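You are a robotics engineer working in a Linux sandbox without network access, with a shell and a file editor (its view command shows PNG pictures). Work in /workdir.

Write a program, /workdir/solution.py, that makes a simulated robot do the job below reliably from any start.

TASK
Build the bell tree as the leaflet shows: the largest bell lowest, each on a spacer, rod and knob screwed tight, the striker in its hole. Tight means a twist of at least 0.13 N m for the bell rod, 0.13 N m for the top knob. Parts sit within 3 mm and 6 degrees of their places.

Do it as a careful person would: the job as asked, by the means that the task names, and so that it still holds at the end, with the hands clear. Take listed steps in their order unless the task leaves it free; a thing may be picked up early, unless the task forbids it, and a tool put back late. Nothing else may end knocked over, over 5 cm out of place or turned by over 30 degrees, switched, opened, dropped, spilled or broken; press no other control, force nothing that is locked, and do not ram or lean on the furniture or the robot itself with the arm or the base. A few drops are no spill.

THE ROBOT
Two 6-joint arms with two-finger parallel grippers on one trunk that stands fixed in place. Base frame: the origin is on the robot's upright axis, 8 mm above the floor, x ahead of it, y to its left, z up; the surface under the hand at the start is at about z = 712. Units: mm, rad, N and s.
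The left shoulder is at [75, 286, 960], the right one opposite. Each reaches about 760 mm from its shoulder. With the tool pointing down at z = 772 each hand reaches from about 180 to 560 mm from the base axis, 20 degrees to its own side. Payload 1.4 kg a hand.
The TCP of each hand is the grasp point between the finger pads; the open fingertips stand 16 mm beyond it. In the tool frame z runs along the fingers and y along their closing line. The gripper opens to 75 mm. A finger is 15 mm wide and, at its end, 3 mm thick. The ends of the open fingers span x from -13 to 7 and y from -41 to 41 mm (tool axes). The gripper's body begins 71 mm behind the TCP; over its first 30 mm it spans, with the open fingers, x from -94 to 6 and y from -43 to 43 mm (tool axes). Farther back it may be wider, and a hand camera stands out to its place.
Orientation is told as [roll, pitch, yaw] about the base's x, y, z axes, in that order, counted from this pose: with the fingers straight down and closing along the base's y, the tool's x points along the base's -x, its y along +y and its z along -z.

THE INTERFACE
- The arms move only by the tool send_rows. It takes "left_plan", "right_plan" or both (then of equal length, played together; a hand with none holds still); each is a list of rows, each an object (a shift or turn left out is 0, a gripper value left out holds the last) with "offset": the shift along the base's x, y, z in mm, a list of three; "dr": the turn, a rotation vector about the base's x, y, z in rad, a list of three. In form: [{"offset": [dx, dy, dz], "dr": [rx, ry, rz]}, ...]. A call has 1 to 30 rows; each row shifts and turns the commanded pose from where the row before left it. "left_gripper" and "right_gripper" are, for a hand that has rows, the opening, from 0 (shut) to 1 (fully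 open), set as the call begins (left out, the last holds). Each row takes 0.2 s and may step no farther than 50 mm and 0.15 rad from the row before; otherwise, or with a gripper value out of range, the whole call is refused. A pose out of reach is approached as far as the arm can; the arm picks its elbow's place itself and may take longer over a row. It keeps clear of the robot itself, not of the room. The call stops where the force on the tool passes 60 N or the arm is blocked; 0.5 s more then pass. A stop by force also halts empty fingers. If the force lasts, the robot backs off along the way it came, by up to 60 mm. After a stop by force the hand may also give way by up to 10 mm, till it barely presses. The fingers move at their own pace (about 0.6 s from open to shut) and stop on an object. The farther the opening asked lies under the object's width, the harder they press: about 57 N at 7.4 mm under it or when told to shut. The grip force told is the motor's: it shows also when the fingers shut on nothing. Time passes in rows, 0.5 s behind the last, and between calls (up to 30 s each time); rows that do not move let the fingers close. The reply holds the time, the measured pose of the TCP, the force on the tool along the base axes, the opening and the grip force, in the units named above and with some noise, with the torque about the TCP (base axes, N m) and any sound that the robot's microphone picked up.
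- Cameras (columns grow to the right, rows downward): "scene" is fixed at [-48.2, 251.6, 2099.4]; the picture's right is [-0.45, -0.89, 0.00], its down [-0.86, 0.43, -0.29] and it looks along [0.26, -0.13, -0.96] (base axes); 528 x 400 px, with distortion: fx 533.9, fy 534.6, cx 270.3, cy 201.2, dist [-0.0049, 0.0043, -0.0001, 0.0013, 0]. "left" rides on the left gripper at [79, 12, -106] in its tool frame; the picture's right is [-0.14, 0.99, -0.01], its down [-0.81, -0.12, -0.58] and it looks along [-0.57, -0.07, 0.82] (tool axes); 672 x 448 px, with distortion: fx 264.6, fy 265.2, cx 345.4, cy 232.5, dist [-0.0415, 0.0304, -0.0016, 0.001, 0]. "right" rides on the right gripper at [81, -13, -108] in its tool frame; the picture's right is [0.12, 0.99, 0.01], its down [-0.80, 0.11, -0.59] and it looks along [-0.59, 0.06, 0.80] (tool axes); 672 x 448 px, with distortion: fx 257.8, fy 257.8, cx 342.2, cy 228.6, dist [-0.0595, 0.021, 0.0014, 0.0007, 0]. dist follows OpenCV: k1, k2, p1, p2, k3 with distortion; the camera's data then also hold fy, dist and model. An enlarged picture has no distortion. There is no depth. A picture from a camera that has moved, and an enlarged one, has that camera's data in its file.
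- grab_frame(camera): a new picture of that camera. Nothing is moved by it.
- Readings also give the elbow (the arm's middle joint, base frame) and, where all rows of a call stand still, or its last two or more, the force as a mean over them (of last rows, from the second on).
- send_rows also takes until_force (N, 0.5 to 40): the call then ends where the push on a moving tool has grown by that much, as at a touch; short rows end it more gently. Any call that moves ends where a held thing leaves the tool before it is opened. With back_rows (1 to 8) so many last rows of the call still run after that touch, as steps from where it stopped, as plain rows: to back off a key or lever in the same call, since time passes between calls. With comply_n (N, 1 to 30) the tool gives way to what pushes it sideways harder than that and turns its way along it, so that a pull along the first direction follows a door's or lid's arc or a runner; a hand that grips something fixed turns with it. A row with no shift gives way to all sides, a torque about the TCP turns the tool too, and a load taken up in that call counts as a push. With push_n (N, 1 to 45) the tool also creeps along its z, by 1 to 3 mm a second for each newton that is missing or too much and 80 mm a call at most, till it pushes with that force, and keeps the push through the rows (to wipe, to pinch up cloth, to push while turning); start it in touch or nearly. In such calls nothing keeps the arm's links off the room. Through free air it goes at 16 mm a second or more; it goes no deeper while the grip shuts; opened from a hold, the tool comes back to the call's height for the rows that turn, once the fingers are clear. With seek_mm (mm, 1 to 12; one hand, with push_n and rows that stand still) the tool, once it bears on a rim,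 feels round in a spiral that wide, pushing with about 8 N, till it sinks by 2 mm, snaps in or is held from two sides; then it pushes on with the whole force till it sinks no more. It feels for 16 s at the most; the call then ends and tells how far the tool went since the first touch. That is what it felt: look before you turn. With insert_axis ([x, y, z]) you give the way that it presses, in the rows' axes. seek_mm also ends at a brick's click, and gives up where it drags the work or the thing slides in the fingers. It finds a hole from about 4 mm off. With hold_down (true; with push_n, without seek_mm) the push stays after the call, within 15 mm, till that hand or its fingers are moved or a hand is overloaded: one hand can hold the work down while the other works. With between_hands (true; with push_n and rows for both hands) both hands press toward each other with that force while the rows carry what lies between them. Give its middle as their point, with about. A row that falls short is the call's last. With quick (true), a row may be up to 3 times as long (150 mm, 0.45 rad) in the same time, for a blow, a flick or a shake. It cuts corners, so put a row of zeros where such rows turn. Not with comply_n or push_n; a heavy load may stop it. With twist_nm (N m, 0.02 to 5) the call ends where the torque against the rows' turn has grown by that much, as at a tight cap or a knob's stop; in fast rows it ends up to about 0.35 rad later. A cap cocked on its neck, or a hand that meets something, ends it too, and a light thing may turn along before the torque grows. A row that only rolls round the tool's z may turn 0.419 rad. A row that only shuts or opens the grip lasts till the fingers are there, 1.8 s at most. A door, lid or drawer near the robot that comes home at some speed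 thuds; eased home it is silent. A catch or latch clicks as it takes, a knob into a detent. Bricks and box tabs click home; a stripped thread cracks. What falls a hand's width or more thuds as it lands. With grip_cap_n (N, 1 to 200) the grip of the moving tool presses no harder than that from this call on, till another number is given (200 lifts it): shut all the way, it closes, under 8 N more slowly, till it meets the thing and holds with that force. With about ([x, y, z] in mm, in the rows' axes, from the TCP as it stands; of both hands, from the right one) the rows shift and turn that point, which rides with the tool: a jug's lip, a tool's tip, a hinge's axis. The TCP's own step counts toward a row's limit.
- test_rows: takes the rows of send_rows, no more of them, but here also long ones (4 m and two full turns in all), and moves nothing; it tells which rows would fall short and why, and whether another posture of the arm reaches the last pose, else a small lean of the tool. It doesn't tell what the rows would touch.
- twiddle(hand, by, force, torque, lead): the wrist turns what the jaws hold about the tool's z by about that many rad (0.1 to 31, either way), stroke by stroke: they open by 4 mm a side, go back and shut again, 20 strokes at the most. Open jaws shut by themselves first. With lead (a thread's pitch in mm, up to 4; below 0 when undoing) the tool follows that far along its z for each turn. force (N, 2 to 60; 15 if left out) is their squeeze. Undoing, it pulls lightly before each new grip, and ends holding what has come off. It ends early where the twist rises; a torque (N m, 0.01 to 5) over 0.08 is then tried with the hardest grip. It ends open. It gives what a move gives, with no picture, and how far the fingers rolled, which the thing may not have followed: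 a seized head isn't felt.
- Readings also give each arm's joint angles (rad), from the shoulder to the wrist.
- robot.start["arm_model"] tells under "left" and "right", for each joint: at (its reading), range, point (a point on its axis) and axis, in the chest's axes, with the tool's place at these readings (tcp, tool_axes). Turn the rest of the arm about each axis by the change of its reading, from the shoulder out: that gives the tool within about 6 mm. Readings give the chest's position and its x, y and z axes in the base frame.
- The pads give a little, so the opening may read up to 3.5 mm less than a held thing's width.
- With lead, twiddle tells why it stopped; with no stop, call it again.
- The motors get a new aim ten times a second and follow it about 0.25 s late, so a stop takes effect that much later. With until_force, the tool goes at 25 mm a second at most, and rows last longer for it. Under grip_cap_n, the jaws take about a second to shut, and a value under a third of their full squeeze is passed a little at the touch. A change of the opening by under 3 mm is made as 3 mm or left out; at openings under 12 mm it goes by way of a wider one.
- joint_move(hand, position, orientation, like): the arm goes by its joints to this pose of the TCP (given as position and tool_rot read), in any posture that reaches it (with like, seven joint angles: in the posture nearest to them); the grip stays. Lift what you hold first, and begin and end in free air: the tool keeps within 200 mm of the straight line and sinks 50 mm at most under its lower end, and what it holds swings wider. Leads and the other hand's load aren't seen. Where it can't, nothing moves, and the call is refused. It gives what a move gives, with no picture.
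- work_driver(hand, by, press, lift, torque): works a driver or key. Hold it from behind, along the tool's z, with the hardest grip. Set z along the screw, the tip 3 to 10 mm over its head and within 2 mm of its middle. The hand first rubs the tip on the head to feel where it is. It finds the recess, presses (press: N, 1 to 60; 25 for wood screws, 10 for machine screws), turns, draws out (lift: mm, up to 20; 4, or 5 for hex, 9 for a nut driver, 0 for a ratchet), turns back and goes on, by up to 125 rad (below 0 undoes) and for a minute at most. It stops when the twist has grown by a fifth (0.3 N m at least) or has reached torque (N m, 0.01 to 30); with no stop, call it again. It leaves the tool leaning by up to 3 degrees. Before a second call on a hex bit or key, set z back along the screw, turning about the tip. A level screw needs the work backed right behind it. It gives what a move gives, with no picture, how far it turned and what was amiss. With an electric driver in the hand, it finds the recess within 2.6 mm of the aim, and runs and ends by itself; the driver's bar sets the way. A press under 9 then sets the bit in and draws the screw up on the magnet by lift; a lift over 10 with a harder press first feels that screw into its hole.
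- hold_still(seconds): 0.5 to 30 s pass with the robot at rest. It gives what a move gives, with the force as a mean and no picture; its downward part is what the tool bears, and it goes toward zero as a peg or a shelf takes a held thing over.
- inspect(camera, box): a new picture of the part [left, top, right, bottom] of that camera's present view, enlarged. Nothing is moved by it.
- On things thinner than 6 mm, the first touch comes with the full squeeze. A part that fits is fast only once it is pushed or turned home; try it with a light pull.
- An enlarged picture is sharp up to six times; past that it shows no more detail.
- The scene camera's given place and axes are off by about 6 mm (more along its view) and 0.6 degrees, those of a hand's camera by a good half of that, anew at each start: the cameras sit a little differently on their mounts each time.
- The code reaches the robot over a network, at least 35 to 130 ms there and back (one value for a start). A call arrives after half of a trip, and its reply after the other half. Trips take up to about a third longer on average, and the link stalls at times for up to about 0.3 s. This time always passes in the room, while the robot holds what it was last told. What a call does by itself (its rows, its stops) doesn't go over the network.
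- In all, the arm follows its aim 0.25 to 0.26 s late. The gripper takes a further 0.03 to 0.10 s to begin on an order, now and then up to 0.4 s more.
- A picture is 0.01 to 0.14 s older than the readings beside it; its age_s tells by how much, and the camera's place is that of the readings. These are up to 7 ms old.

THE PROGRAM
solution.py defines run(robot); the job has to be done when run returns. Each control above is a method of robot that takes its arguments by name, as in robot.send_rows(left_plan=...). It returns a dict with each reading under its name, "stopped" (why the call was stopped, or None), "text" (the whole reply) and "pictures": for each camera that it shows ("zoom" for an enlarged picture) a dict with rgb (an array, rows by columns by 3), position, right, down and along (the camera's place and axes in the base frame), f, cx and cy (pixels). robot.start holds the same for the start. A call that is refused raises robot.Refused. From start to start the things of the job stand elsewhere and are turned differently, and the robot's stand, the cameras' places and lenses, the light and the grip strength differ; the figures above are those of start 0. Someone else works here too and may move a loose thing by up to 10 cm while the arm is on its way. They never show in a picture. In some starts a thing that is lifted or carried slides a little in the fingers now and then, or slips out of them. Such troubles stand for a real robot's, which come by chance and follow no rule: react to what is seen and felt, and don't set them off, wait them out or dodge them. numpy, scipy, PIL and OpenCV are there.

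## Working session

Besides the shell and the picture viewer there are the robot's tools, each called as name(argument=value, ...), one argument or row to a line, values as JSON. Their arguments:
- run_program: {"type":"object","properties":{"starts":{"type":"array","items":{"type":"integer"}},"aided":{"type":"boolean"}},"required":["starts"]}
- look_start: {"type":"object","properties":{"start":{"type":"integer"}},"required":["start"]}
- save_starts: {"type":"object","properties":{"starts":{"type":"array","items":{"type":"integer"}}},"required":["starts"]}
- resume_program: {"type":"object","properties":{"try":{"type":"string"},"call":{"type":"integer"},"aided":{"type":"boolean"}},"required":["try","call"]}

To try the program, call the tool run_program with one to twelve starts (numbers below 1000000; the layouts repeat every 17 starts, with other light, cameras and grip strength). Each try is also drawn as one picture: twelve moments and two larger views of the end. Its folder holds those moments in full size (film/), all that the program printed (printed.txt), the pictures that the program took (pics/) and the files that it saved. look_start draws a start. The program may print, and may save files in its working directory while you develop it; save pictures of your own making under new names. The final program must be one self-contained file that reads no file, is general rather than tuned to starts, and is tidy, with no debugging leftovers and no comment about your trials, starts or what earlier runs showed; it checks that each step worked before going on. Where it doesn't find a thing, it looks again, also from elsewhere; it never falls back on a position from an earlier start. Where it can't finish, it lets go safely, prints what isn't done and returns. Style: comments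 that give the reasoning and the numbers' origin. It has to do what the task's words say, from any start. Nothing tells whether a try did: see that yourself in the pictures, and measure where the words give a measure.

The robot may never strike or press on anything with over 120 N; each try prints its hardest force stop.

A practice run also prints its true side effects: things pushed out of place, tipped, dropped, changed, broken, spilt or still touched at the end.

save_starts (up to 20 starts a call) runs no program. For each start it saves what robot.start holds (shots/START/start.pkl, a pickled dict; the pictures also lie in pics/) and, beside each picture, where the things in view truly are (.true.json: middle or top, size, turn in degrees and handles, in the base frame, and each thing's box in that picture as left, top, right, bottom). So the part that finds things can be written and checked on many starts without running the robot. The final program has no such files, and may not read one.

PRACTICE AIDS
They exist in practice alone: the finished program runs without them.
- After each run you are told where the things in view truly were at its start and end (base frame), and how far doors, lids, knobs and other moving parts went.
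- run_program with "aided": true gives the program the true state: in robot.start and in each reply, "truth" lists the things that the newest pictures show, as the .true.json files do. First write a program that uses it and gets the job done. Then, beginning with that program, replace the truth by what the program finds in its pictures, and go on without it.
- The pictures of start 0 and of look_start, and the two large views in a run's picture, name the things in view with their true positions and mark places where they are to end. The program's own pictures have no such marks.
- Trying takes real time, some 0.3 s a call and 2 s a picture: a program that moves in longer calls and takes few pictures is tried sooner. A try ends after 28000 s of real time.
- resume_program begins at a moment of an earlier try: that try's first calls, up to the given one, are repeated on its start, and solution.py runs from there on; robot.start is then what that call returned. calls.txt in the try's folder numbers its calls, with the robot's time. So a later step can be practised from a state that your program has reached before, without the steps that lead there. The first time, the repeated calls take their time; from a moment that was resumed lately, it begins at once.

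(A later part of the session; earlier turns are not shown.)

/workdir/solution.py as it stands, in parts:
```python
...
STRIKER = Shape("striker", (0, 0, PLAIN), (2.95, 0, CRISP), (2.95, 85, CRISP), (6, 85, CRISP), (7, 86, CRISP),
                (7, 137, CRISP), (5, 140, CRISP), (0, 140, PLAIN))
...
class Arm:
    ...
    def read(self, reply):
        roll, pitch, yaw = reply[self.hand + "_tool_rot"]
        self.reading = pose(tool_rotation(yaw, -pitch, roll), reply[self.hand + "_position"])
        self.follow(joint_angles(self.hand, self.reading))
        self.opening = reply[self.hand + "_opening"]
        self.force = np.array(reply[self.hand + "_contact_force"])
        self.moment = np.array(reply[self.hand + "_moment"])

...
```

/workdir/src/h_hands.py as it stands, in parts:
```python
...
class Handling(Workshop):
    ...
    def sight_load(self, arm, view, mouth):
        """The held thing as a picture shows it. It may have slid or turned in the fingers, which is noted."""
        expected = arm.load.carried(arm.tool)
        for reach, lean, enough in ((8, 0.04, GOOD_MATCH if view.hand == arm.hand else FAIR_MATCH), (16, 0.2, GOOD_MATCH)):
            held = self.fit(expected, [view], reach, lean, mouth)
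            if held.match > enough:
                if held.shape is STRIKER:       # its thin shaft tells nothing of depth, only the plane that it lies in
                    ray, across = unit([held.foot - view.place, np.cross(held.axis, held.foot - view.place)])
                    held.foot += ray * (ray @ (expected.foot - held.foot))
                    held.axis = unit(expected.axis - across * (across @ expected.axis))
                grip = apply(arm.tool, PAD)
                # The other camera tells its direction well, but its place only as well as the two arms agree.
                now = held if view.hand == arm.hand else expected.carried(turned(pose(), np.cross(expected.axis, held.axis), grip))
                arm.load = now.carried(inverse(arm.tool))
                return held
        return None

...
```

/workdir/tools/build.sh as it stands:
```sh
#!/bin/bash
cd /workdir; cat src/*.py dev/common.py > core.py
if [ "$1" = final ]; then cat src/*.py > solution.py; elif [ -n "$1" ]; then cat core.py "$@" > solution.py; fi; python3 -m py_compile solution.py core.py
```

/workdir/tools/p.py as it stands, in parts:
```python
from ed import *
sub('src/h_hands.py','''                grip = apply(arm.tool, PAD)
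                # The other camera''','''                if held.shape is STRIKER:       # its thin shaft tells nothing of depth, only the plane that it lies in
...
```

```bash
cd /workdir && cat src/f_arm.py
```

```text
# ----------------------------------------------------------- the arms' moves

def finger_balls():
    """Balls (x, y from the pad, z, radius) that fill a finger, small and close together toward its tip."""
    levels, backs, thicknesses = np.array(FINGER_SECTIONS[::-1], float).T
    balls = []
    for z in (14.4, 10, 5, -1, -8, -17, -27, -38, -49, -61):
        back, r = np.interp(z, levels, backs), np.interp(z, levels, thicknesses) / 2
        count = int(np.ceil((FINGER_FRONT - back) / (1.5 * r + 3))) + (z > 12)
        balls += [(x, r, z, r) for x in np.linspace(FINGER_FRONT - r, back + r, count)]
    return np.array(balls)


FINGER_BALLS = finger_balls()
BODY_BALLS = np.array([(x, y, -70, 14) for x in np.linspace(-82, -6, 5) for y in np.linspace(-36, 36, 5)]
                      + [(-46, 0, z, 36) for z in range(-100, -190, -22)] + [(-82, 0, -92, 18)])
CAMERA_BALLS = box_corners((-4.5, 4.5), (-4.5, 4.5), (-13, -6))     # a cube of 22 mm, in the camera's axes
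STALK_BALLS, CAMERA_BALL_RADIUS, LINK_RADIUS = 8, 9.0, 45.0
JOINT_LEVER = np.array([450, 450, 380, 240, 180, 110])      # mm that the hand's far corners move for a radian
JOINT_STIFFNESS = np.array([80, 80, 80, 10, 10, 10])        # N m for a radian, from the joints' lag under known loads
FREE_WAY = 14.0             # room kept on the way: the soft joints trail and sag by up to a centimetre
# The robot stops a hand that, by its readings, comes this near to the beam or to the axis of its own upper arm.
BEAM_GUARD, ARM_GUARD = 10.0, 40.0
ROW_SHIFT, ROW_TURN = 45.0, 0.14    # a little under the limits of a row
FULL_OPENING = 75.0


def tool_rotation(yaw, tilt, roll=0.0):
    """Fingers down, then tilted away from the camera's side (which lowers the camera), then turned about z."""
    angles = np.stack(np.broadcast_arrays(roll, -np.asarray(tilt), yaw), -1)
    matrices = Rotation.from_euler("xyz", angles.reshape(-1, 3)).as_matrix()
    return matrices.reshape(angles.shape[:-1] + (3, 3)) * [-1, 1, -1]


class Arm:
    """One arm, moved and read in true poses."""

    def __init__(self, robot, hand, room):
        self.robot, self.hand, self.room = robot, hand, room
        self.side = 1 if hand == "left" else -1
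        self.model = ArmModel(hand, robot.start)
        self.lens = robot.start["pictures"][hand]
        self.random = np.random.default_rng(0)
        self.other = self.load = None       # the other arm; the held thing, in tool axes
        self.rest = pose(tool_rotation(0.6 * self.side, 0.4), (300, 370 * self.side, 1040))
        self.joints, self.play = np.zeros(6), 0.0
        self.trim = np.zeros(6)             # by how much the joints' aims lead, to make up for load and friction
        self.read(robot.start)
        self.aim = self.reading

    def read(self, reply):
        roll, pitch, yaw = reply[self.hand + "_tool_rot"]
        self.reading = pose(tool_rotation(yaw, -pitch, roll), reply[self.hand + "_position"])
        self.follow(joint_angles(self.hand, self.reading))
        self.opening = reply[self.hand + "_opening"]
        self.force = np.array(reply[self.hand + "_contact_force"])
        self.moment = np.array(reply[self.hand + "_moment"])

    def follow(self, joints):
        self.play = np.clip(self.play + (joints[0] - self.joints[0]) / SWING_PLAY, -1, 1)
        self.joints = joints

    @property
    def tool(self):
        return self.model.true_pose(self.joints, self.play)

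    def send(self, aims, opening=None, **options):
        """Command these poses (as the motors read them), one for each row."""
        if opening is not None:
            options[self.hand + "_gripper"] = float(np.clip(opening / FULL_OPENING, 0, 1))
        steps = [step for before, aim in zip([self.aim] + aims, aims) for step in straight(before, aim, ROW_SHIFT, ROW_TURN)]
        for first in range(0, len(steps), 30):
            some = steps[first:first + 30]
            rows = [{"offset": (step[:3, 3] - before[:3, 3]).tolist(), "dr": turn_vector(step[:3, :3] @ before[:3, :3].T).tolist()}
                    for before, step in zip([self.aim] + some, some)]
            reply = self.robot.send_rows(**{self.hand + "_plan": rows}, **options)
            self.read(reply)
            short = [line for line in reply["text"].splitlines() if "out of reach" in line or "commanded pose" in line]
            # After a call that is cut short, the next rows count from where the hand has got to.
            self.aim = self.reading if reply["stopped"] or short else some[-1]
            if self.load is not None and self.opening < self.load.width() - 4.5:
                name, self.load, self.trim = self.load.shape.name, None, np.zeros(6)
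                raise Trouble(f"the {name} has slipped out of the fingers")
            if reply["stopped"] or short:
                raise (Trouble if reply["stopped"] else OutOfReach)(f"the {self.hand} arm stopped: {reply['stopped'] or short[0]}")

    def balls(self, joints, opening, load=None, as_read=False):
        """Middles [pose, ball, 3] and radii of balls that fill the arm, its camera and its load."""
        tool, points, axes = forward(self.hand, joints if as_read else joints + self.model.joint_error(joints, 0.0))
        camera = apply(self.model.mount(), CAMERA_BALLS)
        rows = [(*middle, CAMERA_BALL_RADIUS) for middle in (*camera, *np.linspace(camera.mean(0), (-13, 0, -120), STALK_BALLS))]
        rows += [FINGER_BALLS * [1, side, 1, 1] + [0, side * opening / 2, 0, 0] for side in (-1, 1)] + [BODY_BALLS]
        if load is not None:
            rows += [np.linspace((*load.at(7), 7), (*load.at(load.height - 7), 7), int(load.height / 10)),
                     [(*load.at(10), load.radius + 1)]]
        rows = np.vstack(rows)
        links = np.concatenate([np.linspace(points[:, 2], points[:, 3], 7, axis=1),      # forearm; the wrist's motor
                                np.linspace(points[:, 3], points[:, 4], 3, axis=1) - 62 * axes[:, 4, None]], 1)
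        middles = np.concatenate([apply(tool, rows[:, :3]), links], 1)
        return middles if as_read else apply(self.model.foot(), middles), np.r_[rows[:, 3], [LINK_RADIUS] * links.shape[1]]

    def bulk(self, joints=None):
        """Middles of balls of 60 mm radius that hold the whole arm, for the other one to keep off."""
        tool, points, axes = forward(self.hand, self.joints if joints is None else joints)
        hand = apply(tool, [(-15, 0, -30), (-50, 0, -65), (-44, 0, -115), (45, 0, -105)])
        return np.vstack([hand, points[4], points[4] - 50 * axes[4], np.linspace(points[1], points[2], 6),
                          np.linspace(points[2], points[3], 6)])

    def gaps(self, joints, opening, load, other, ignore=()):
        """Each ball's distance from the room and the rest of the robot, and the balls' radii."""
        joints = np.atleast_2d(joints)
        middles, radii = self.balls(joints, opening, load)
        flat = middles.reshape(-1, 3)
        gaps = np.minimum(self.room.distance(flat, ignore), cdist(flat, other).min(1) - 60).reshape(len(middles), -1)
        as_read, points = self.balls(joints, opening, load, as_read=True)[0], forward(self.hand, joints)[1]
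        offsets, upper_arm = as_read - points[:, 1, None], unit(points[:, 2] - points[:, 1])[:, None]
        aside = norm(offsets - upper_arm * np.clip(np.sum(offsets * upper_arm, -1, keepdims=True), -10, UPPER_ARM))
        gaps = np.minimum(gaps, np.where(radii < LINK_RADIUS, aside - ARM_GUARD, np.inf))
        guarded = np.arange(len(radii)) >= len(CAMERA_BALLS) + STALK_BALLS     # the camera only has to miss the true beam
        return np.minimum(gaps, np.where(guarded, BEAM.distance(as_read) - BEAM_GUARD, np.inf)) - radii, radii

    def clearance(self, joints):
        """For each row of joint angles, the least distance between the arm with its load and anything else."""
        return self.gaps(joints, self.opening, self.load, self.other.bulk())[0].min(1)

    def elbow_room(self, joints, opening, ignore):
        """The like for slow work at a thing, with the other arm at rest. Room counts in full at the fingertips,
        which the camera guides, and less at the thick parts far from them."""
        gaps, radii = self.gaps(joints, opening, None, self.other.bulk(self.other.model.read_joints(self.other.rest)), ignore)
        return (gaps / np.interp(radii, (2, 10), (1, 2.5))).min(1)

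    def way_to(self, goal, detour=0):
        """Corners of a free way through joint space: two trees grow toward each other, then corners are cut."""
        ends = np.array([self.joints, goal])
        room_at_ends = self.clearance(ends) - 2

        def free_part(start, end):
            way = np.linspace(start, end, int(norm((end - start) * JOINT_LEVER) / 14) + 2)
            # Near an end that is in a tight spot, where the arm goes slowly, less room has to do.
            margin = np.minimum(FREE_WAY, (room_at_ends + 0.1 * cdist(way * JOINT_LEVER, ends * JOINT_LEVER)).min(1))
            good = (self.clearance(way) >= margin) & (self.wrist_reach(way) > 60)
            return way[:max(1, len(way) if good.all() else good.argmin() - 1)]

        trees = [[[self.joints]], [[goal]]]
        for attempt in range(detour, 400):
            spread = min(attempt, 15) * 15 / JOINT_LEVER
            via = self.joints + self.random.random() * (goal - self.joints) + spread * self.random.normal(size=6)
            via = np.clip(via, JOINT_RANGE[0] + 0.03, JOINT_RANGE[1] - 0.03) if attempt else via
            for tree in trees:
                branch = min(tree, key=lambda b: norm((b[-1] - via) * JOINT_LEVER))
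                tree.append(branch + [free_part(branch[-1], via)[-1]])
            if np.allclose(trees[0][-1][-1], trees[1][-1][-1]):
                corners, way = trees[0][-1] + trees[1][-1][-2::-1], [0]
                while way[-1] < len(corners) - 1:
                    way.append(next((k for k in range(len(corners) - 1, way[-1] + 1, -1)
                                     if np.allclose(free_part(corners[way[-1]], corners[k])[-1], corners[k])), way[-1] + 1))
                return [corners[k] for k in way]
        raise OutOfReach(f"the {self.hand} arm finds no free way")

    def wrist_reach(self, joints):
        """How far the wrist is out from the swing axis; close to it a pose no longer tells the swing."""
        _, points, axes = forward(self.hand, joints)
        return np.sum((points[..., 4, :] - points[..., 0, :]) * np.cross(axes[..., 1, :], UP), -1)

    def reachable(self, tools):
        """Joint angles for true tool poses, and the room that these leave to the ends of their ranges."""
        joints = self.model.read_joints(tools)
        straight_elbow = joint_angles(self.hand, inverse(self.model.foot()) @ tools)[..., 2] < ELBOW_CRANK + 0.01
        return joints, np.where(straight_elbow | (self.wrist_reach(joints) < 90), -1, joint_room(joints))

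    def travel(self, tool, opening=None):
        """Go to a true pose by a free way, easing in and out of each stretch."""
        goal = self.model.read_joints(tool)
        self.opening = max(self.opening, opening or 0)
        if self.load is None:
            self.trim = np.zeros(6)
        for attempt in range(4):
            corners, aims = self.way_to(goal, detour=3 * attempt), []
            for start, end in zip(corners, corners[1:]):
                count = int(norm((end - start) * np.maximum(JOINT_LEVER, 260)) / 30) + 2
                share = (1 - np.cos(np.linspace(0, np.pi, count + 1)[1:, None])) / 2
                aims += self.aims_for(start + share * (end - start))
                self.follow(start)
            try:
                return self.send(aims + aims[-1:], opening)
            except OutOfReach:      # the arm keeps clear of the robot by itself, which the planned way didn't know of
                if attempt == 3:
                    raise

    def aims_for(self, joints):
        return list(forward(self.hand, np.clip(joints + self.trim, JOINT_RANGE[0] + 0.02, JOINT_RANGE[1] - 0.02))[0])

    def lead(self, joints, point, force, moment=np.zeros(3)):
        """The joints are springs: by this much their aims lead where a point of the tool exerts a force and a moment."""
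        tool, points, axes = forward(self.hand, joints)
        levers = np.cross(axes, apply(tool, point)[..., None, :] - points) / 1000
        return (np.sum(levers * np.asarray(force)[..., None, :], -1) + axes @ moment) / JOINT_STIFFNESS

    def line(self, tool, step=15.0, **options):
        """Go straight to a true pose."""
        aims = self.aims_for(self.model.read_joints(straight(self.tool, tool, step, step / 200)))
        return self.send(aims + aims[-1:], **options)

    def settle(self, tool, sideways, height, point, tries=6):
        """Load and friction leave the joints off their aims: trim these till a point of the tool is within limits."""
        goal = self.model.read_joints(tool)
        for _ in range(tries):
            miss = apply(tool, point) - apply(self.tool, point)
            missing = goal - self.model.read_joints(self.tool)
            if norm(miss[:2]) < sideways and abs(miss[2]) < height and np.abs(missing).max() < 0.015:
                return True
            self.trim = np.clip(self.trim + 0.7 * missing, -0.07, 0.07)
            self.send(self.aims_for(np.array([goal, goal])))
        return False

    def set_opening(self, opening, **options):
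        self.send([self.aim] * 4, opening, **options)

    # The hand's camera.

    def outlook(self, tool=None):
        """The geometry of a picture taken now, or from this tool pose, without taking it."""
        view = View(self.lens)
        view.tool, view.opening = self.tool if tool is None else tool, self.opening
        view.frame = view.tool @ self.model.mount()
        return view

    def taken(self, picture):
        view = View(picture)
        self.follow(joint_angles(self.hand, view.frame @ inverse(self.model.told_mount)))
        self.model.register(view, self.play)
        view.opening = self.opening
        return view

    def picture(self):
        return self.taken(self.robot.grab_frame(camera=self.hand)["pictures"][self.hand])

    def zoom(self, points, margin):
        """An enlarged picture that holds these points and so many mm around them; up to six times it is sharp."""
        view, points = self.outlook(), np.atleast_2d(points)
        around = view.project(points[:, None] + margin * np.vstack([np.eye(3), -np.eye(3), unit(box_corners(*[(-1, 1)] * 3))]))
        low, high = np.clip(around.min((0, 1)), 0, view.size), np.clip(around.max((0, 1)), 0, view.size)
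        size = view.size * np.clip(((high - low) / view.size).max(), 1 / 6, 1)
        corner = np.clip((low + high - size) / 2, 0, view.size - size)
        box = np.r_[corner, corner + size].tolist()
        return self.taken(self.robot.inspect(camera=self.hand, box=box)["pictures"]["zoom"])

    def distance(self, points):
        """Below 0 in the gripper, so that it can stand among the things that hide others from the other camera."""
        local = (points - self.tool[:3, 3]) @ self.tool[:3, :3]
        return np.where(within_gripper(local, self.opening) | within_gripper(local - [0, 0, 2], self.opening + 2), -1, 1)

    def sees(self, points, margin, tool=None):
        """Whether points and so many mm around them are in the picture, and not behind a hand or a thing."""
        view, points = self.outlook(tool), np.atleast_2d(points)
        around = (points[:, None] + margin * np.vstack([np.eye(3), -np.eye(3)])).reshape(-1, 3)
        near_hand = view.place + unit(around - view.place)[:, None] * np.arange(40, 170, 2.5)[:, None]
        sights = np.linspace(view.place, points + 35 * unit(view.place - points), 60).reshape(-1, 3)
        middles, radii = self.other.balls(self.other.joints[None], self.other.opening)
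        return bool(view.inside(view.project(around)).all() and view.local(points)[:, 2].min() > 60
                    and not within_gripper((near_hand - view.tool[:3, 3]) @ view.tool[:3, :3], self.opening).any()
                    and self.room.distance(sights, self.room.unknown).min() > 3 and (cdist(sights, middles[0]) - radii).min() > margin)

    def viewpoint(self, points, slopes, distances, wanted):
        """A free tool pose, near the present one, from which the camera sees these points. slopes is the range of
        the angle to the upright; wanted tells of directions toward the camera which of them will do."""
        count, view, middle = 3000, self.outlook(), np.atleast_2d(points).mean(0)
        slope, around = self.random.uniform(*slopes, count), self.random.uniform(0, 2 * np.pi, count)
        toward = np.column_stack([np.sin(slope) * np.cos(around), np.sin(slope) * np.sin(around), np.cos(slope)])
        sight = view.rays([view.size * [0.5, 0.24]])[0] @ view.tool[:3, :3]     # amid the part that no finger hides
        rotations = (turn(toward * self.random.uniform(-np.pi, np.pi, (count, 1)))
                     @ turn(unit(np.cross(toward, sight)) * angle(sight, -toward)[:, None]))
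        eyes = middle + toward * self.random.uniform(*distances, (count, 1))
        tools = pose(rotations, eyes - rotations @ self.model.mount()[:3, 3])
        joints, room = self.reachable(tools)
        good = (room > 0.08) & wanted(toward)
        order = np.nonzero(good)[0][np.argsort(norm((joints[good] - self.joints) * JOINT_LEVER))]
        for some in np.array_split(order, len(order) // 20 + 1) if len(order) else ():
            for k in some[self.clearance(joints[some]) > FREE_WAY + 4]:
                if self.sees(points, 16, tools[k]):
                    return tools[k]
        return None
```

```bash
cd /workdir && nproc && python3 - <<'E'
import re
p='src/h_hands.py'; s=open(p).read()
s=s.replace("if held.shape is STRIKER:       # its thin shaft tells nothing of depth, only the plane that it lies in","if held.slender:        # a thin shaft tells nothing of depth, only the plane that it lies in")
open(p,'w').write(s)
E
tools/build.sh final && python3 - <<'E'
import ast,re,collections
s=open('/workdir/solution.py').read()
t=ast.parse(s)
names=set()
for n in ast.walk(t):
    if isinstance(n,(ast.FunctionDef,ast.ClassDef)): names.add(n.name)
    if isinstance(n,ast.Name) and isinstance(n.ctx,ast.Store): names.add(n.id)
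    if isinstance(n,ast.Attribute) and isinstance(n.ctx,ast.Store): names.add(n.attr)
    if isinstance(n,(ast.Import,ast.ImportFrom)):
        for a in n.names: names.add((a.asname or a.name).split('.')[0])
    if isinstance(n,ast.arg): names.add(n.arg)
used=collections.Counter()
for n in ast.walk(t):
    if isinstance(n,ast.Name) and isinstance(n.ctx,ast.Load): used[n.id]+=1
    if isinstance(n,ast.Attribute) and isinstance(n.ctx,ast.Load): used[n.attr]+=1
print([n for n in names if not used[n]])
L=[len(l) for l in s.splitlines()]
print(max(L), sum(l>120 for l in L), sum(l>130 for l in L))
E
python3 -m pyflakes solution.py 2>&1 | head; cat src/a_geom.py
```

```text
2
['run', '_']
137 43 8
python3.13: No module named pyflakes
import collections
import contextlib
import functools
import itertools

import cv2
import numpy as np
from scipy import ndimage, sparse
from scipy.optimize import least_squares
from scipy.spatial.distance import cdist
from scipy.spatial.transform import Rotation

UP = np.array([0.0, 0.0, 1.0])
HANDS = ("left", "right")


class Trouble(Exception):
    """A step did not work; the text tells what was seen or felt."""


class OutOfReach(Trouble):
    """An arm could not take a pose; it has touched nothing."""


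# ------------------------------------------------------------------ geometry
# Poses are 4 x 4 matrices, lengths mm, angles rad.

def unit(v):
    v = np.asarray(v, float)
    return v / np.maximum(np.linalg.norm(v, axis=-1, keepdims=True), 1e-12)


def norm(v):
    return np.linalg.norm(v, axis=-1)


def angle(a, b):
    return np.arccos(np.clip(np.sum(unit(a) * unit(b), axis=-1), -1, 1))


def turn(vector):
    return Rotation.from_rotvec(vector).as_matrix()


def turn_vector(matrix):
    return Rotation.from_matrix(matrix).as_rotvec()


def turn_onto(a, b):
    """The least turn that takes direction a to direction b."""
    return turn(unit(np.cross(a, b) + [1e-9, 0, 0]) * angle(a, b))


def pose(rotation=np.eye(3), place=(0, 0, 0)):
    shape = np.broadcast_shapes(np.shape(rotation)[:-2], np.shape(place)[:-1])
    result = np.zeros(shape + (4, 4))
    result[..., :3, :3], result[..., :3, 3], result[..., 3, 3] = rotation, place, 1
    return result


def shifted(frame, by):
    return pose(place=by) @ frame


def turned(frame, vector, about):
    rotation = turn(vector)
    return pose(rotation, about - rotation @ about) @ frame


def apply(frame, points):
    points = np.asarray(points, float)
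    if points.ndim == 1:
        return frame[..., :3, :3] @ points + frame[..., :3, 3]
    return points @ np.swapaxes(frame[..., :3, :3], -1, -2) + frame[..., None, :3, 3]


def straight(start, end, step, step_angle=0.1):
    """Poses on the straight way from start (left out) to end."""
    shift = end[:3, 3] - start[:3, 3]
    spin = turn_vector(end[:3, :3] @ start[:3, :3].T)
    count = int(max(1, np.ceil(norm(shift) / step), np.ceil(norm(spin) / step_angle)))
    share = np.arange(1, count + 1)[:, None] / count
    return pose(turn(share * spin) @ start[:3, :3], start[:3, 3] + share * shift)


inverse = np.linalg.inv


# ---------------------------------------------------------------- kinematics
# Link lengths and joint ranges are those of robot.start["arm_model"]. The six angles here are: swing about the
# upright, shoulder, elbow, wrist pitch, wrist side tilt (0 in the middle) and roll.

ARM_FOOT = {"left": np.array([60.0, 300.0, 960.0]), "right": np.array([60.0, -300.0, 960.0])}
SHOULDER_OUT, UPPER_ARM, FOREARM, ELBOW_CRANK, WRIST_LINK = 20.0, 264.0, 252.25, 0.2402, 74.0
WRIST_TO_TCP = np.array([44.0, 0.0, 166.3])
JOINT_RANGE = np.array([[-2.5, -1.53, 0.45, -1.535, -1.3, -2.059], [2.5, 2.05, 3.05, 1.535, 1.3, 2.059]])


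def forward(hand, q):
    """Tool pose, and each joint's point and axis, for joint angles q[..., 6]."""
    q = np.asarray(q, float)
    zero = np.zeros_like(q[..., 0])
    out = np.stack([np.cos(q[..., 0]), np.sin(q[..., 0]), zero], -1)
    side = np.cross(UP, out)

    def leaning(by):
        return np.sin(by)[..., None] * out + np.cos(by)[..., None] * UP

    shoulder = ARM_FOOT[hand] + SHOULDER_OUT * out
    elbow = shoulder + UPPER_ARM * leaning(q[..., 1])
    pitch = elbow + FOREARM * leaning(q[..., 1] + q[..., 2] - ELBOW_CRANK)
    link = leaning(q[..., 1] + q[..., 2] + q[..., 3])
    wrist = pitch + WRIST_LINK * link
    across = np.cross(side, link)
    tilt, roll = q[..., 4, None], q[..., 5, None]
    z = np.cos(tilt) * link - np.sin(tilt) * side
    x = np.cos(roll) * across + np.sin(roll) * np.cross(z, across)
    rotation = np.stack([x, np.cross(z, x), z], -1)
    points = np.stack([shoulder - SHOULDER_OUT * out, shoulder, elbow, pitch, wrist, wrist], -2)
    axes = np.stack([0 * out + UP, side, side, side, across, z], -2)
    return pose(rotation, wrist + rotation @ WRIST_TO_TCP), points, axes


def joint_angles(hand, tool):
    """Joint angles (elbow up) for tool poses; out of reach the elbow comes out straight, which is out of range."""
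    rotation = tool[..., :3, :3]
    x, z = rotation[..., 0], rotation[..., 2]
    wrist = tool[..., :3, 3] - rotation @ WRIST_TO_TCP - ARM_FOOT[hand]
    out = unit(wrist * [1, 1, 0])
    side = np.cross(UP, out)
    lean = np.arctan2(np.sum(z * out, -1), z[..., 2]) % (2 * np.pi)
    r = norm(wrist[..., :2]) - SHOULDER_OUT - WRIST_LINK * np.sin(lean)
    h = wrist[..., 2] - WRIST_LINK * np.cos(lean)
    bend = np.arccos(np.clip((r * r + h * h - UPPER_ARM ** 2 - FOREARM ** 2) / (2 * UPPER_ARM * FOREARM), -1, 1))
    shoulder = np.arctan2(r, h) - np.arctan2(FOREARM * np.sin(bend), UPPER_ARM + FOREARM * np.cos(bend))
    across = np.cos(lean)[..., None] * out - np.sin(lean)[..., None] * UP
    return np.stack([np.arctan2(out[..., 1], out[..., 0]), shoulder, bend + ELBOW_CRANK,
                     lean - shoulder - bend - ELBOW_CRANK, -np.arcsin(np.clip(np.sum(z * side, -1), -1, 1)),
                     np.arctan2(np.sum(x * np.cross(z, across), -1), np.sum(x * across, -1))], -1)


def joint_room(q):
    """How far the joint nearest to an end of its range is from it."""
    return np.minimum(q - JOINT_RANGE[0], JOINT_RANGE[1] - q).min(-1)


# The gripper in tool axes, from the task's figures and as the other hand's camera sees it. A finger is a wedge;
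# each row is z, the x of its back and its thickness there. Its front, toward the camera, is straight at x = 7.
FINGER_SECTIONS = [(16, -4, 3), (0, -20, 5), (-12, -32, 7.5), (-38, -64, 17), (-52, -96, 20), (-71, -96, 20)]
FINGER_FRONT = 7.0


def box_corners(*spans):
    return np.array(list(itertools.product(*spans)), float)


def gripper_pieces(opening):
    """Corners of convex pieces that make up the fingers, the gripper's body and the wrist."""
    pieces = [np.vstack([box_corners((FINGER_FRONT, back), side * (opening / 2 + np.array([0, thick])), [z])
                         for z, back, thick in pair])
              for side in (-1, 1) for pair in zip(FINGER_SECTIONS, FINGER_SECTIONS[1:])]
    return pieces + [box_corners((-94, 7), (-46, 46), (-82, -58)), box_corners((-92, -13), (-31, 31), (-195, -82))]
```

```bash
cd /workdir && cat src/d_shape.py; cat dev/common.py dev/full.py
```

```text
# --------------------------------------------------------- the parts' shapes
# All parts are turned parts. Their outlines were measured in enlarged pictures; a whole set is some percent
# larger or smaller, and that scale is measured anew.

CRISP, THREAD, VAGUE = 0.05, 0.12, 0.4      # how far an edge strays from its circle; vague are fluted and rounded ones
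PLAIN, UNSEEN = 0.0, -1.0                   # a corner that shows only as an outline, and one that never shows


class Shape:
    """Rows of radius, height and kind of edge, running outward along the foot, up the side and in along the top."""

    RIM, STEP = 12.0, 0.1       # margin and cell of the table of distances

    def __init__(self, name, *outline):
        rows = np.array(outline, float)
        self.name, self.outline, self.roughness = name, rows[:, :2], rows[:, 2]
        self.radius, self.height = self.outline.max(0)
        mirrored = np.where(self.outline[:, :1] > 0, self.outline, self.outline - [self.RIM, 0])
        solid = np.zeros(np.int32((self.outline.max(0)[::-1] + 2 * self.RIM) / self.STEP), np.uint8)
        cv2.fillPoly(solid, [np.int32(np.round((mirrored + self.RIM) / self.STEP))], 1)
        self.distances = self.STEP * (cv2.distanceTransform(1 - solid, cv2.DIST_L2, 5)
                                      - cv2.distanceTransform(solid, cv2.DIST_L2, 5))

    def distance(self, radius, height):
        row, column = (height + self.RIM) / self.STEP + 0.5, (radius + self.RIM) / self.STEP + 0.5
        i, j = np.clip(row, 0, len(self.distances) - 1), np.minimum(column, self.distances.shape[1] - 1)
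        return self.distances[i.astype(int), j.astype(int)] + self.STEP * np.hypot(row - i, column - j)

    def edges(self, eye_radius, eye_height):
        """Rows of point, tangent and roughness for the creases and outlines seen from an eye on the x side."""
        step = np.roll(self.outline, -1, 0) - self.outline
        normal = unit(step)[:, ::-1] * [1, -1]
        sway = normal[:, 0] * eye_radius + 1e-9
        steady = np.sum(normal * ([0, eye_height] - self.outline), 1)     # a face shows where sway cos + steady > 0
        rows = []
        for k, ((r, h), rough) in enumerate(zip(self.outline, self.roughness)):
            if rough == UNSEEN:
                continue
            around = np.linspace(0, 2 * np.pi, int(18 * np.sqrt(r)), endpoint=False)
            below, above = (sway[i] * np.cos(around) + steady[i] > 0 for i in (k - 1, k))
            rows += [(r * np.cos(a), r * np.sin(a), h, -np.sin(a), np.cos(a), 0, max(rough, CRISP))
                     for a in around[(below | above) if rough else (below != above)]]
            if abs(steady[k]) < abs(sway[k]) and r + step[k, 0] / 2 > 0:
                count = int(np.ceil(norm(step[k]) / 1.5))
                rough = max(CRISP, min(rough, np.roll(self.roughness, -1)[k]))
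                for a in np.array([-1, 1]) * np.arccos(-steady[k] / sway[k]):
                    spread = np.array([[np.cos(a), np.sin(a), 0], UP])
                    rows += [(*(self.outline[k] + share * step[k]) @ spread, *unit(step[k]) @ spread, rough)
                             for share in (np.arange(count) + 0.5) / count]
        return np.array(rows)


def bell_shape(colour, r):
    """Skirt with a coloured band, shoulder, flat top with a coloured ring, chamfered bore."""
    return Shape(colour + " bell", (r - 2, 0, CRISP), (r, 0, CRISP), (r + 0.1, 2.8, CRISP), (r + 0.1, 8.85, CRISP),
                 (r - 2, 13.8, PLAIN), (10.96, 19, CRISP), (8.43, 19, CRISP), (5.62, 19, CRISP), (4.63, 17.8, CRISP),
                 (4.63, 15.7, CRISP), (5.62, 14.5, CRISP), (10, 14.5, PLAIN), (r - 2, 8.5, PLAIN))


BELLS = [bell_shape(colour, 29 - 2 * k) for k, colour in enumerate("red orange yellow green teal blue purple".split())]
SPACER = Shape("spacer", (4.52, 1.03, CRISP), (5.5, 0, CRISP), (7.8, 0, CRISP), (7.8, 19.35, CRISP), (5.5, 19.35, CRISP),
               (4.52, 18.32, CRISP))
KNOB = Shape("knob", (0, 14, PLAIN), (4.2, 14, PLAIN), (4.2, 1.2, CRISP), (5.4, 0, CRISP), (12.8, 0, VAGUE),
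             (12.8, 19.3, VAGUE), (11.04, 22, CRISP), (0, 22, PLAIN))
ROD = Shape("rod", (0, 0, PLAIN), (12.8, 0, VAGUE), (12.8, 19.3, VAGUE), (11.04, 22, CRISP), (3.98, 22, CRISP),
            (3.98, 191, CRISP), (3.93, 199.7, THREAD), (2.97, 201.5, CRISP), (0, 201.5, PLAIN))
STUD = Shape("stud", (0, 0, PLAIN), (3.97, 0, THREAD), (3.97, 8.7, THREAD), (2.97, 10.5, CRISP), (0, 10.5, PLAIN))
STRIKER = Shape("striker", (0, 0, PLAIN), (2.95, 0, CRISP), (2.95, 85, CRISP), (6, 85, CRISP), (7, 86, CRISP),
                (7, 137, CRISP), (5, 140, CRISP), (0, 140, PLAIN))
HOLDER = Shape("striker's holder", (4.5, 0, PLAIN), (12.8, 0, THREAD), (12.8, 21.8, THREAD), (4.5, 21.8, THREAD))
# The wood around the striker's hole, drawn as a flat plate of which only the inner rim shows.
HOLE = Shape("striker's hole", (3.85, 0, UNSEEN), (9, 0, UNSEEN), (9, 1, UNSEEN), (3.85, 1, VAGUE))
PARTS = collections.Counter([*BELLS, *[SPACER] * len(BELLS), KNOB, ROD, HOLDER, STRIKER])


class Thing:
    """A shape somewhere: the middle of its foot and its axis."""

    def __init__(self, shape, foot, axis, scale):
        self.shape, self.foot, self.axis, self.scale = shape, np.array(foot, float), unit(axis), scale
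        self.match = 0.0        # the share of its edges that its last pictures showed
        self.doubt = None       # the covariance of the place found in them

    @property
    def radius(self):
        return self.scale * self.shape.radius

    @property
    def height(self):
        return self.scale * self.shape.height

    @property
    def middle(self):
        return self.foot + self.height / 2 * self.axis

    @property
    def top(self):
        return self.foot + self.height * self.axis

    @property
    def lying(self):
        return abs(self.axis[2]) < 0.6

    @property
    def slender(self):
        return self.shape in (ROD, STRIKER)

    @property
    def upward(self):
        """The way off the face on which it rests."""
        return UP if self.lying else np.sign(self.axis[2]) * self.axis

    def width(self, closing=(0, 1, 0)):
        """Its size between fingers that close along this line; the rod is gripped by its shaft."""
        if abs(self.axis @ closing) > 0.7:
            return self.height
        return 8 * self.scale if self.shape is ROD else 2 * self.radius

    def same_as(self, other):
        return self.shape is other.shape and norm(self.middle - other.middle) < 10

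    def at(self, level):
        return self.foot + level * self.axis

    def upright(self, foot):
        return Thing(self.shape, foot, UP, self.scale)

    def lowest(self, direction):
        along = self.axis @ direction
        return self.foot @ direction + self.scale * (self.shape.outline @ [-np.sqrt(max(1 - along ** 2, 0)), along]).min()

    def carried(self, frame):
        return Thing(self.shape, apply(frame, self.foot), frame[:3, :3] @ self.axis, self.scale)

    def distance(self, points):
        offset = (points - self.foot) / self.scale
        height = offset @ self.axis
        radius = np.sqrt(np.maximum(np.einsum("...i,...i", offset, offset) - height * height, 0))
        return self.scale * self.shape.distance(radius, height)

    def edges(self, view, others=()):
        """Points on the edges that a picture should show, with their normals in the picture and their roughness."""
        eye = (view.place - self.foot) / self.scale
        across = unit(np.cross(self.axis, eye) + 1e-9)
        axes = np.array([np.cross(across, self.axis), across, self.axis])
        rows = self.shape.edges(*(axes @ eye)[::2])
        points, tangents = self.foot + self.scale * rows[:, :3] @ axes, rows[:, 3:6] @ axes
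        pixels = view.project(points)
        normals = unit(view.project(points + 0.1 * tangents) - pixels)[:, ::-1] * [1, -1]
        toward, far = unit(view.place - points)[:, None], norm(view.place - points)[:, None]
        sight = points[:, None] + toward * np.geomspace(0.5, 70, 60)[:, None]
        shown = view.inside(pixels, 4) & (self.distance(sight).min(1) > -0.16)
        for other in others:
            if getattr(other, "hand", None) != view.hand:
                shown &= other.distance(sight).min(1) > 0.6
        near_hand = view.place - toward * np.minimum(np.arange(40, 170, 2.5), far - 2)[..., None]
        shown &= ~within_gripper((near_hand - view.tool[:3, 3]) @ view.tool[:3, :3], view.opening).any(1)
        return points[shown], normals[shown], rows[shown, 6]


def within_gripper(points, opening):
    """Whether points in tool axes lie in a finger, with a little to spare, or in the gripper's body."""
    x, y, z = points[..., 0], np.abs(points[..., 1]) - opening / 2, points[..., 2]
    levels, backs, thicknesses = np.array(FINGER_SECTIONS[::-1], float).T
    flank = (x < FINGER_FRONT + 1) & (x > np.interp(z, levels, backs) - 1) & (z < levels[-1] + 1)
    return flank & (((y > -0.2) & (y < np.interp(z, levels, thicknesses) + 1.5)) | (z < -56))


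# ------------------------------------------------ fitting shapes to pictures

DIRECTIONS = 12


@functools.lru_cache(6)
def edge_map(view, factor):
    """For each of some directions, how surely an edge runs there, in a picture reduced by this factor."""
    small = cv2.GaussianBlur(cv2.resize(view.tones, None, fx=factor, fy=factor, interpolation=cv2.INTER_AREA),
                             (0, 0), 0.6)
    gx, gy = (cv2.Scharr(small, cv2.CV_32F, *order, scale=1 / 32) for order in ((1, 0), (0, 1)))
    cos2, sin2 = np.mean(gx * gx - gy * gy, 2), np.mean(2 * gx * gy, 2)
    power = np.hypot(cos2, sin2) + 1e-9
    ridge = (power / cv2.dilate(power, np.ones((3, 3)))) * power / (power + 12 * np.median(power) + 1)
    layers = [ridge * np.maximum((cos2 * np.cos(a) + sin2 * np.sin(a)) / power, 0) ** 5
              for a in 2 * np.pi * np.arange(DIRECTIONS) / DIRECTIONS]
    return np.array([cv2.GaussianBlur(cv2.dilate(np.float32(layer), np.ones((3, 3))), (0, 0), 0.7) for layer in layers])


def search(guesses, views, middle, reach, rise, others=(), grain=0.5):
    """Shift each guess by up to reach sideways and rise up or down to where its edges suit best. Best first.
    With one picture the shifts go across the line of sight only."""
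    step = max(1.5 * grain, reach / 16)
    shifts = np.stack(np.meshgrid(*[step * np.arange(-(span // step), span // step + 1)
                                    for span in (reach, reach, rise * (len(views) > 1))]), -1).reshape(-1, 3)
    if len(views) == 1:
        shifts = shifts @ turn_onto(views[0].place - middle, UP)
    slack = np.ones((2 * int(step / grain / 2 + 0.3) + 1,) * 2)
    maps = []
    for view in views:
        factor = np.clip(np.round(56 / (grain * view.pixels_per_mm(middle))), 4, 56) / 56
        layers = edge_map(view, factor)
        moves = np.int32(np.round(factor * (view.project(middle + shifts) - view.project(middle))))
        window = np.abs(moves).max()
        maps.append((factor, np.pad(layers, [(0, 0)] + [(window, window + 1)] * 2), 2 * window + 1, moves + window))
    found = []
    for guess in guesses:
        total, count = np.zeros(len(shifts)), 30       # the 30 keep a guess with few edges from winning by chance
        for view, (factor, layers, size, moves) in zip(views, maps):
            points, normals, _ = guess.edges(view, others)
            pixels = np.int32((view.project(points) + 0.5) * factor)
            direction = np.int32(np.round(np.arctan2(normals[:, 1], normals[:, 0]) / np.pi * DIRECTIONS)) % DIRECTIONS
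            score = np.zeros((size, size), np.float32)
            for (u, v), d in zip(pixels, direction):
                score += layers[d, v:v + size, u:u + size]
            total += (0.3 * score + 0.7 * cv2.dilate(score, slack))[moves[:, 1], moves[:, 0]]
            count += len(points)
        found.append(guess.carried(pose(place=shifts[total.argmax()])))
        found[-1].match = total.max() / count
    return sorted(found, key=lambda thing: -thing.match)


def edge_offsets(view, pixels, normals, reach):
    """For each pixel, how far along its normal the nearest clear edge lies, and how clear it is (0 to 1)."""
    span = int(np.ceil(2 * reach.max())) + 3
    along = np.arange(-span, span + 1)
    lines = pixels[:, None] + along[:, None] * normals[:, None]
    aside = 1.5 * normals[:, None, ::-1] * [1, -1]
    tones = np.array([sample(view.tones, lines + k * aside) for k in (-2, -1, 0, 1, 2)])
    slope = norm(ndimage.gaussian_filter1d(tones.mean(0), 1.1, axis=1, order=1, mode="nearest"))
    askew = norm(ndimage.gaussian_filter1d(tones[3:].mean(0) - tones[:2].mean(0), 1.1, axis=1)) / 4.5
    before, here, after = slope[:, :-2], slope[:, 1:-1], slope[:, 2:]
    clear = (here >= before) * (here > after) * here ** 4 / (here ** 4 + view.noise ** 4 + (2 * askew[:, 1:-1]) ** 4)
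    rows = np.arange(len(pixels))
    best = (clear * here ** 0.3 * np.exp(-0.5 * (along[1:-1] / reach[:, None]) ** 2)).argmax(1)
    before, here, after = before[rows, best], here[rows, best], after[rows, best]
    fine = np.clip(0.5 * (after - before) / (2 * here - before - after + 1e-6), -0.5, 0.5)
    return along[1:-1][best] + fine, clear[rows, best]


VIEW_SCATTER = 0.7      # mm by which a picture may be off against the next, after the calibration


def refine(thing, views, expected, spreads, others=(), pivot=None):
    """Fit a thing's edges to the pictures. spreads tell how far it may be from `expected`: sideways and in
    height (both at the pivot, a height along its axis), in tilt and in scale."""
    pivot = thing.height / 2 if pivot is None else pivot
    scatter = VIEW_SCATTER if len(views) > 1 else 1e-3
    spreads = np.r_[np.array(spreads, float)[[0, 0, 1, 2, 2, 2, 3]], [scatter] * 2 * len(views)]
    drifts, centre = np.zeros((len(views), 2)), thing.foot + pivot * thing.axis
    for k, view in enumerate(views if len(views) > 1 else ()):
        alone = centre + search([thing], [view], centre, 3, 0, others)[0].foot - thing.foot
        drifts[k] = (view.project(alone) - view.project(centre)) / view.pixels_per_mm(centre)
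    for slack in (0.8, 0.6, 0.4, 0.25, 0.15, 0.1, 0.05):
        centre = thing.foot + pivot * thing.axis
        state = np.r_[centre - expected.foot - pivot * expected.axis, np.cross(expected.axis, thing.axis),
                      thing.scale / expected.scale - 1, drifts.ravel()]
        matrix, pull, hits = np.diag(spreads ** -2.0), -state / spreads ** 2, [np.zeros(10)]
        for k, view in enumerate(views):
            points, normals, rough = thing.edges(view, others)
            if len(points) < 8:
                continue
            pixels, size = view.project(points), view.pixels_per_mm(points)
            tolerance = (slack + 1.5 * rough) * size + 0.6
            miss, clear = edge_offsets(view, pixels + drifts[k] * size[:, None], normals, tolerance)
            by_shift = np.stack([np.sum((view.project(points + 0.01 * e) - pixels) * normals, 1) / 0.01
                                 for e in np.eye(3)], 1)
            slopes = np.zeros((len(points), len(state)))
            slopes[:, :7] = np.column_stack([by_shift, np.cross(points - centre, by_shift),
                                             np.sum((points - centre) * by_shift, 1)])
            slopes[:, 7 + 2 * k:9 + 2 * k] = normals * size[:, None]
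            hits.append(clear / (1 + (miss / tolerance) ** 4))
            # Neighbouring points share their errors: a picture counts as 40 measurements at the most.
            weight = hits[-1] * min(0.3, 40 / len(points)) / (rough * size + 0.25) ** 2
            matrix += slopes.T @ (weight[:, None] * slopes)
            pull += slopes.T @ (weight * miss)
        step = np.linalg.solve(matrix, pull)
        axis, growth = turn(step[3:6]) @ thing.axis, 1 + step[6]
        thing = Thing(thing.shape, centre + step[:3] - pivot * growth * axis, axis, thing.scale * growth)
        thing.match, thing.doubt = np.concatenate(hits).mean(), inverse(matrix)[:3, :3]
        drifts += step[7:].reshape(-1, 2)
    return thing


GOOD_MATCH = 0.55       # share of a shape's edges that has to show; a wrong shape or place gets up to about 0.4
FAIR_MATCH = 0.47       # enough where the place is known to a few millimetres
SURE_MATCH = 0.74       # beyond what a shape gets that is only partly right


def ring_of_axes(slope, count):
    around = 2 * np.pi * np.arange(count) / count
    return list(np.column_stack([np.sin(slope) * np.cos(around), np.sin(slope) * np.sin(around), [np.cos(slope)] * count]))


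def other_ways_to_lie(shape):
    """A bell leans on the mat's edge or lies on its back; the rest lie on their sides or stand on their heads."""
    if shape in BELLS:
        return ring_of_axes(0.2, 7) + ring_of_axes(0.4, 13) + ring_of_axes(0.6, 18) + [-UP] + ring_of_axes(2.88, 8)
    level = ring_of_axes(np.pi / 2, 32)
    return {SPACER: level[:16], KNOB: level + [-UP], HOLDER: []}.get(shape, ring_of_axes(np.pi / 2, 64))


def right_colour(thing, views):
    """Knob, holder, the rod's foot and a lying spacer are much alike in their edges. Against the mat or the table,
    the logarithm of red over blue is about 0.1 for the black knob, 0.6 for wood and 1.2 for brass."""
    spots = thing.at(10) + box_corners(*[range(-4, 5, 2)] * 3)
    ratios = [(np.median(sample(view.rgb, view.project(spots)[None]), (0, 1)) + 4) / (np.median(view.rgb, (0, 1)) + 4)
              for view in views]
    limits = {KNOB: (-9, 0.3), HOLDER: (0.25, 0.9), ROD: (0.7, 9), SPACER: (0.25 if thing.lying else -9, 9)}
    low, high = limits.get(thing.shape, (-9, 9))
    return low < np.mean(np.log(ratios) @ [1, 0, -1]) < high


def identify(middle, radius, views, shapes, scale, scale_spread, others=()):
    """The shape and pose that suit the close-ups of a lump best, if any does."""
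    shapes = [shape for shape in shapes if views and radius - 7 < shape.radius < radius + 14]
    best = None
    # A standing striker is found by its holder, a fallen one by its handle.
    for axes in (lambda shape: [UP] * (shape is not STRIKER), other_ways_to_lie):
        guesses = [Thing(shape, middle - (100 if shape is STRIKER else 10) * axis, axis, scale)
                   for shape in shapes for axis in axes(shape)]
        for guess in search(guesses, views, middle, 15, 20, others)[:4] if guesses else ():
            thing = refine(guess, views, guess, (5, 5, 0.2, scale_spread), others, (middle - guess.foot) @ guess.axis)
            if (best is None or thing.match > best.match) and right_colour(thing, views):
                best = thing
        if best is not None and best.shape in BELLS and 0.35 < best.match < SURE_MATCH:
            # All bells have the same top, which alone gives a fair match: try every size under it.
            sizes = [Thing(shape, best.foot, best.axis, best.scale) for shape in BELLS]
            best = max((refine(size, views, size, (5, 5, 0.2, scale_spread), others) for size in sizes), key=lambda fit: fit.match)
        if best is not None and best.match > SURE_MATCH:
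            break
    return best if best is not None and best.match > GOOD_MATCH else None


def best_fit(thing, views, reach, lean, pivot, others=()):
    """Search around a thing's expected pose, then refine the most promising finds. It may be off by up to reach
    at the pivot (a height on its axis), and by about `lean` in its direction."""
    centre = thing.at(pivot)
    # Directions are tried in steps that move its ends by about a millimetre.
    step = max(1.2 / max(thing.height / 2, thing.radius), lean / 2.5)
    axes = [UP] + [axis for k in range(1, int(1.5 * lean / step) + 1) for axis in ring_of_axes(k * step, 6 * k)]
    axes = np.array(axes) @ turn_onto(UP, thing.axis).T
    depths = [0] if len(views) > 1 else [0, -3, 3]      # one picture tells the depth only by size
    guesses = [Thing(thing.shape, centre + depth * unit(centre - views[0].place) - pivot * axis, axis, thing.scale)
               for axis in axes for depth in depths]
    spread = max(2, reach / 4)
    fits = [refine(guess, views, thing, (spread, spread, lean, 1e-4), others, pivot)
            for guess in search(guesses, views, centre, reach, min(reach, 6), others)[:2]]
    return max(fits, key=lambda fit: fit.match)


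import pickle, time, copy
np.set_printoptions(precision=2, suppress=True, linewidth=200)
def _getstate(self): return {k: v for k, v in self.__dict__.items() if k not in ('tones', 'robot', 'reply')}
View.__getstate__ = Arm.__getstate__ = _getstate
_CL = [View, Arm, ArmModel, Slab, Room, Thing, Workshop] + ([globals()[n] for n in ('Handling','Builder') if n in globals()])
def _shapes(): return {v.name: v for v in list(globals().values()) + BELLS if isinstance(v, Shape)}
class _P(pickle.Pickler):
    def persistent_id(self, o):
        if isinstance(o, Shape): return 's' + o.name
        if isinstance(o, type) and o in _CL: return 'c' + o.__name__
class _U(pickle.Unpickler):
    def persistent_load(self, i): return _shapes()[i[1:]] if i[0] == 's' else globals()[i[1:]]
def dump(o, name):
    with open(name, 'wb') as f: _P(f).dump(o)
def load(name): return _U(open(name, 'rb')).load()
class Counting:
    """counts calls so that a state dump can be matched with a resume point"""
    def __init__(s, robot, n=0): s.r, s.n, s.start, s.Refused, s.t0 = robot, n, robot.start, robot.Refused, time.time()
    def __getattr__(s, name):
        def f(**k):
            s.n += 1; r = getattr(s.r, name)(**k)
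            x = [l for l in r['text'].split('\n') if not l.startswith(('left_', 'right_', 'chest', 'time_s', 'truth', 'hardest', 'stops so', 'right joints', 'left joints', 'head pan'))]
            if x and name not in ('inspect', 'grab_frame'): print('   #%d' % s.n, ' | '.join(x)[:260])
            if 'truth' in r: s.truth = r['truth']
            return r
        return f
def keep(w):
    n = w.arms[0].robot.n; dump(w, 'st%d.pkl' % n); print('== state', n, 't %.0f' % (time.time() - w.arms[0].robot.t0))
def restore(robot, run, n):
    w = load('/workdir/runs/%s/st%d.pkl' % (run, n)); robot = Counting(robot, n)
    for a in w.arms: a.robot = robot
    return w, robot
def show(t, z=0): return '%s %.2f %s %.1f' % (t.shape.name[:6], t.match, (t.foot - UP * z).round(1).tolist(), np.degrees(angle(t.axis, UP)))
def upgrade(w):
    w.__class__ = globals().get('Builder', Handling)
    w.ready = True; w.overviews = getattr(w, 'overviews', 1)
    for a in w.arms:
        if not hasattr(a, 'trim'): a.trim = np.zeros(6)
        if not hasattr(a, 'rest'): a.rest = pose(tool_rotation(0.6 * a.side, 0.4), (300, 370 * a.side, 1040))
    return w
def find(w, shape): return [t for t in w.room.things if t.shape is shape]
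def draw(v,*ths,others=(),gamma=.7):
    im=np.ascontiguousarray((255*(v.rgb/255.)**gamma).astype('u1')[...,::-1])
    for t in ths:
        for u in v.project(t.edges(v,[o for o in others if o is not t])[0]): cv2.circle(im,tuple(np.int32(np.round(u*8))),8,(255,0,255),-1,cv2.LINE_AA,3)
    return im
_k=[0]
_bf=best_fit
def best_fit(thing, views, reach, lean, pivot, others=()):
    f=_bf(thing, views, reach, lean, pivot, others)
    if _k[0] >= 0:
        _k[0]+=1; im=draw(views[0],f,others=others); cv2.putText(im,'%s %.2f'%(f.shape.name,f.match),(5,40),0,.7,(0,255,255),2); cv2.imwrite('fit%03d.jpg'%_k[0],im)
    return f
def _wrap(cls, name, after):
    f = getattr(cls, name)
    def g(self, *a, **k):
        r = f(self, *a, **k); after(r, self, *a, **k); return r
    g.__name__ = name; setattr(cls, name, g)
def _n(w): return '#%d' % w.arms[0].robot.n if hasattr(w.arms[0], 'robot') else ''
_grip=Handling.grip
def _g(w, thing, r, *a):
    print(_n(w), 'grip', show(thing), r.arm.hand, 'merit %.1f tilt %.0f' % (r.merit, np.degrees(angle(r.rotation[:, 2], -r.way.axis))), 'open %.0f' % r.opening); return _grip(w, thing, r, *a)
Handling.grip=_g
_wrap(Handling, 'put_down', lambda r, w, arm, *a: print(_n(w), 'put', show(w.room.things[-1])))
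_wrap(Workshop, 'find_slender', lambda r, w, t: print(_n(w), 'striker', r, show(t), 'f%d' % _k[0]))
_wrap(Builder, 'stand_up', lambda r, w, arm, s: print(_n(w), 'stood', show(s), 'f%d' % _k[0]))
_wrap(Builder, 'run_down', lambda r, w, *a: print(' ->', r))
_wrap(Handling, 'look_at', lambda r, w, arm, thing: (not r or thing.match < .7) and print('  look', r, show(thing), 'f%d' % _k[0]))
_wrap(Handling, 'pick', lambda arm, *a: print('  held %.1f' % (arm.opening - arm.load.width()), arm.load.foot))
def _fit(r, w, thing, views, *a, **k): w._last = getattr(w, '_last', [])[-3:] + [(r, thing)]
_wrap(Workshop, 'fit', _fit)
_wrap(Handling, 'sight_gap', lambda r, w, arm, cam, *a: print('   ', cam.hand[0], ' '.join('%.2f' % t.match for t, _ in w._last[-2:]), r and r[0].round(1), '%.1f' % np.degrees(angle(w._last[-2][0].axis, UP)), end='' if cam is not arm else ' f%d\n' % _k[0]))
_wrap(Handling, 'align', lambda r, w, arm, target, mouth, *a: print('   aligned', apply(arm.tool, arm.load.at(mouth)) - r, 'top', r - target.top))
_wrap(Handling, 'wiggle', lambda r, w, arm, tool, point, sway: print('   wiggle', sway, apply(arm.tool, point) - apply(tool, point)))
_wrap(Handling, 'insert', lambda r, w, arm, target, mouth, *a: print('   in', apply(arm.tool, arm.load.at(mouth)) - r))
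_wrap(Builder, 'stroke', lambda r, w, arm, tool, c, a, b, o, **k: a > b and print(' %.2f%s' % (r, '/%.1f' % (a - b) if a - b < 1.5 else ''), end=''))
_wrap(Builder, 'is_there', lambda r, w, thing, *a, **k: print('   seated', r, '%.2f' % w._last[-1][0].match, w._last[-1][0].foot - thing.foot, '%.1f' % np.degrees(angle(w._last[-1][0].axis, UP)), 'f%d' % _k[0]))
_run=run
_wrap(Builder,'attempt',lambda r,w,*a,**k: keep(w))
_wrap(Builder,'get_ready',lambda r,w: print('scale %.3f'%w.scale,[show(t) for t in w.room.things],len(w.room.unknown)))
def run(robot):
    try: _run(Counting(robot))
    except Exception:
        import traceback; print(traceback.format_exc())
    finally: print(' '*2500)
```

```bash
cd /workdir && tools/build.sh dev/full.py
```

```text
(no output)
```

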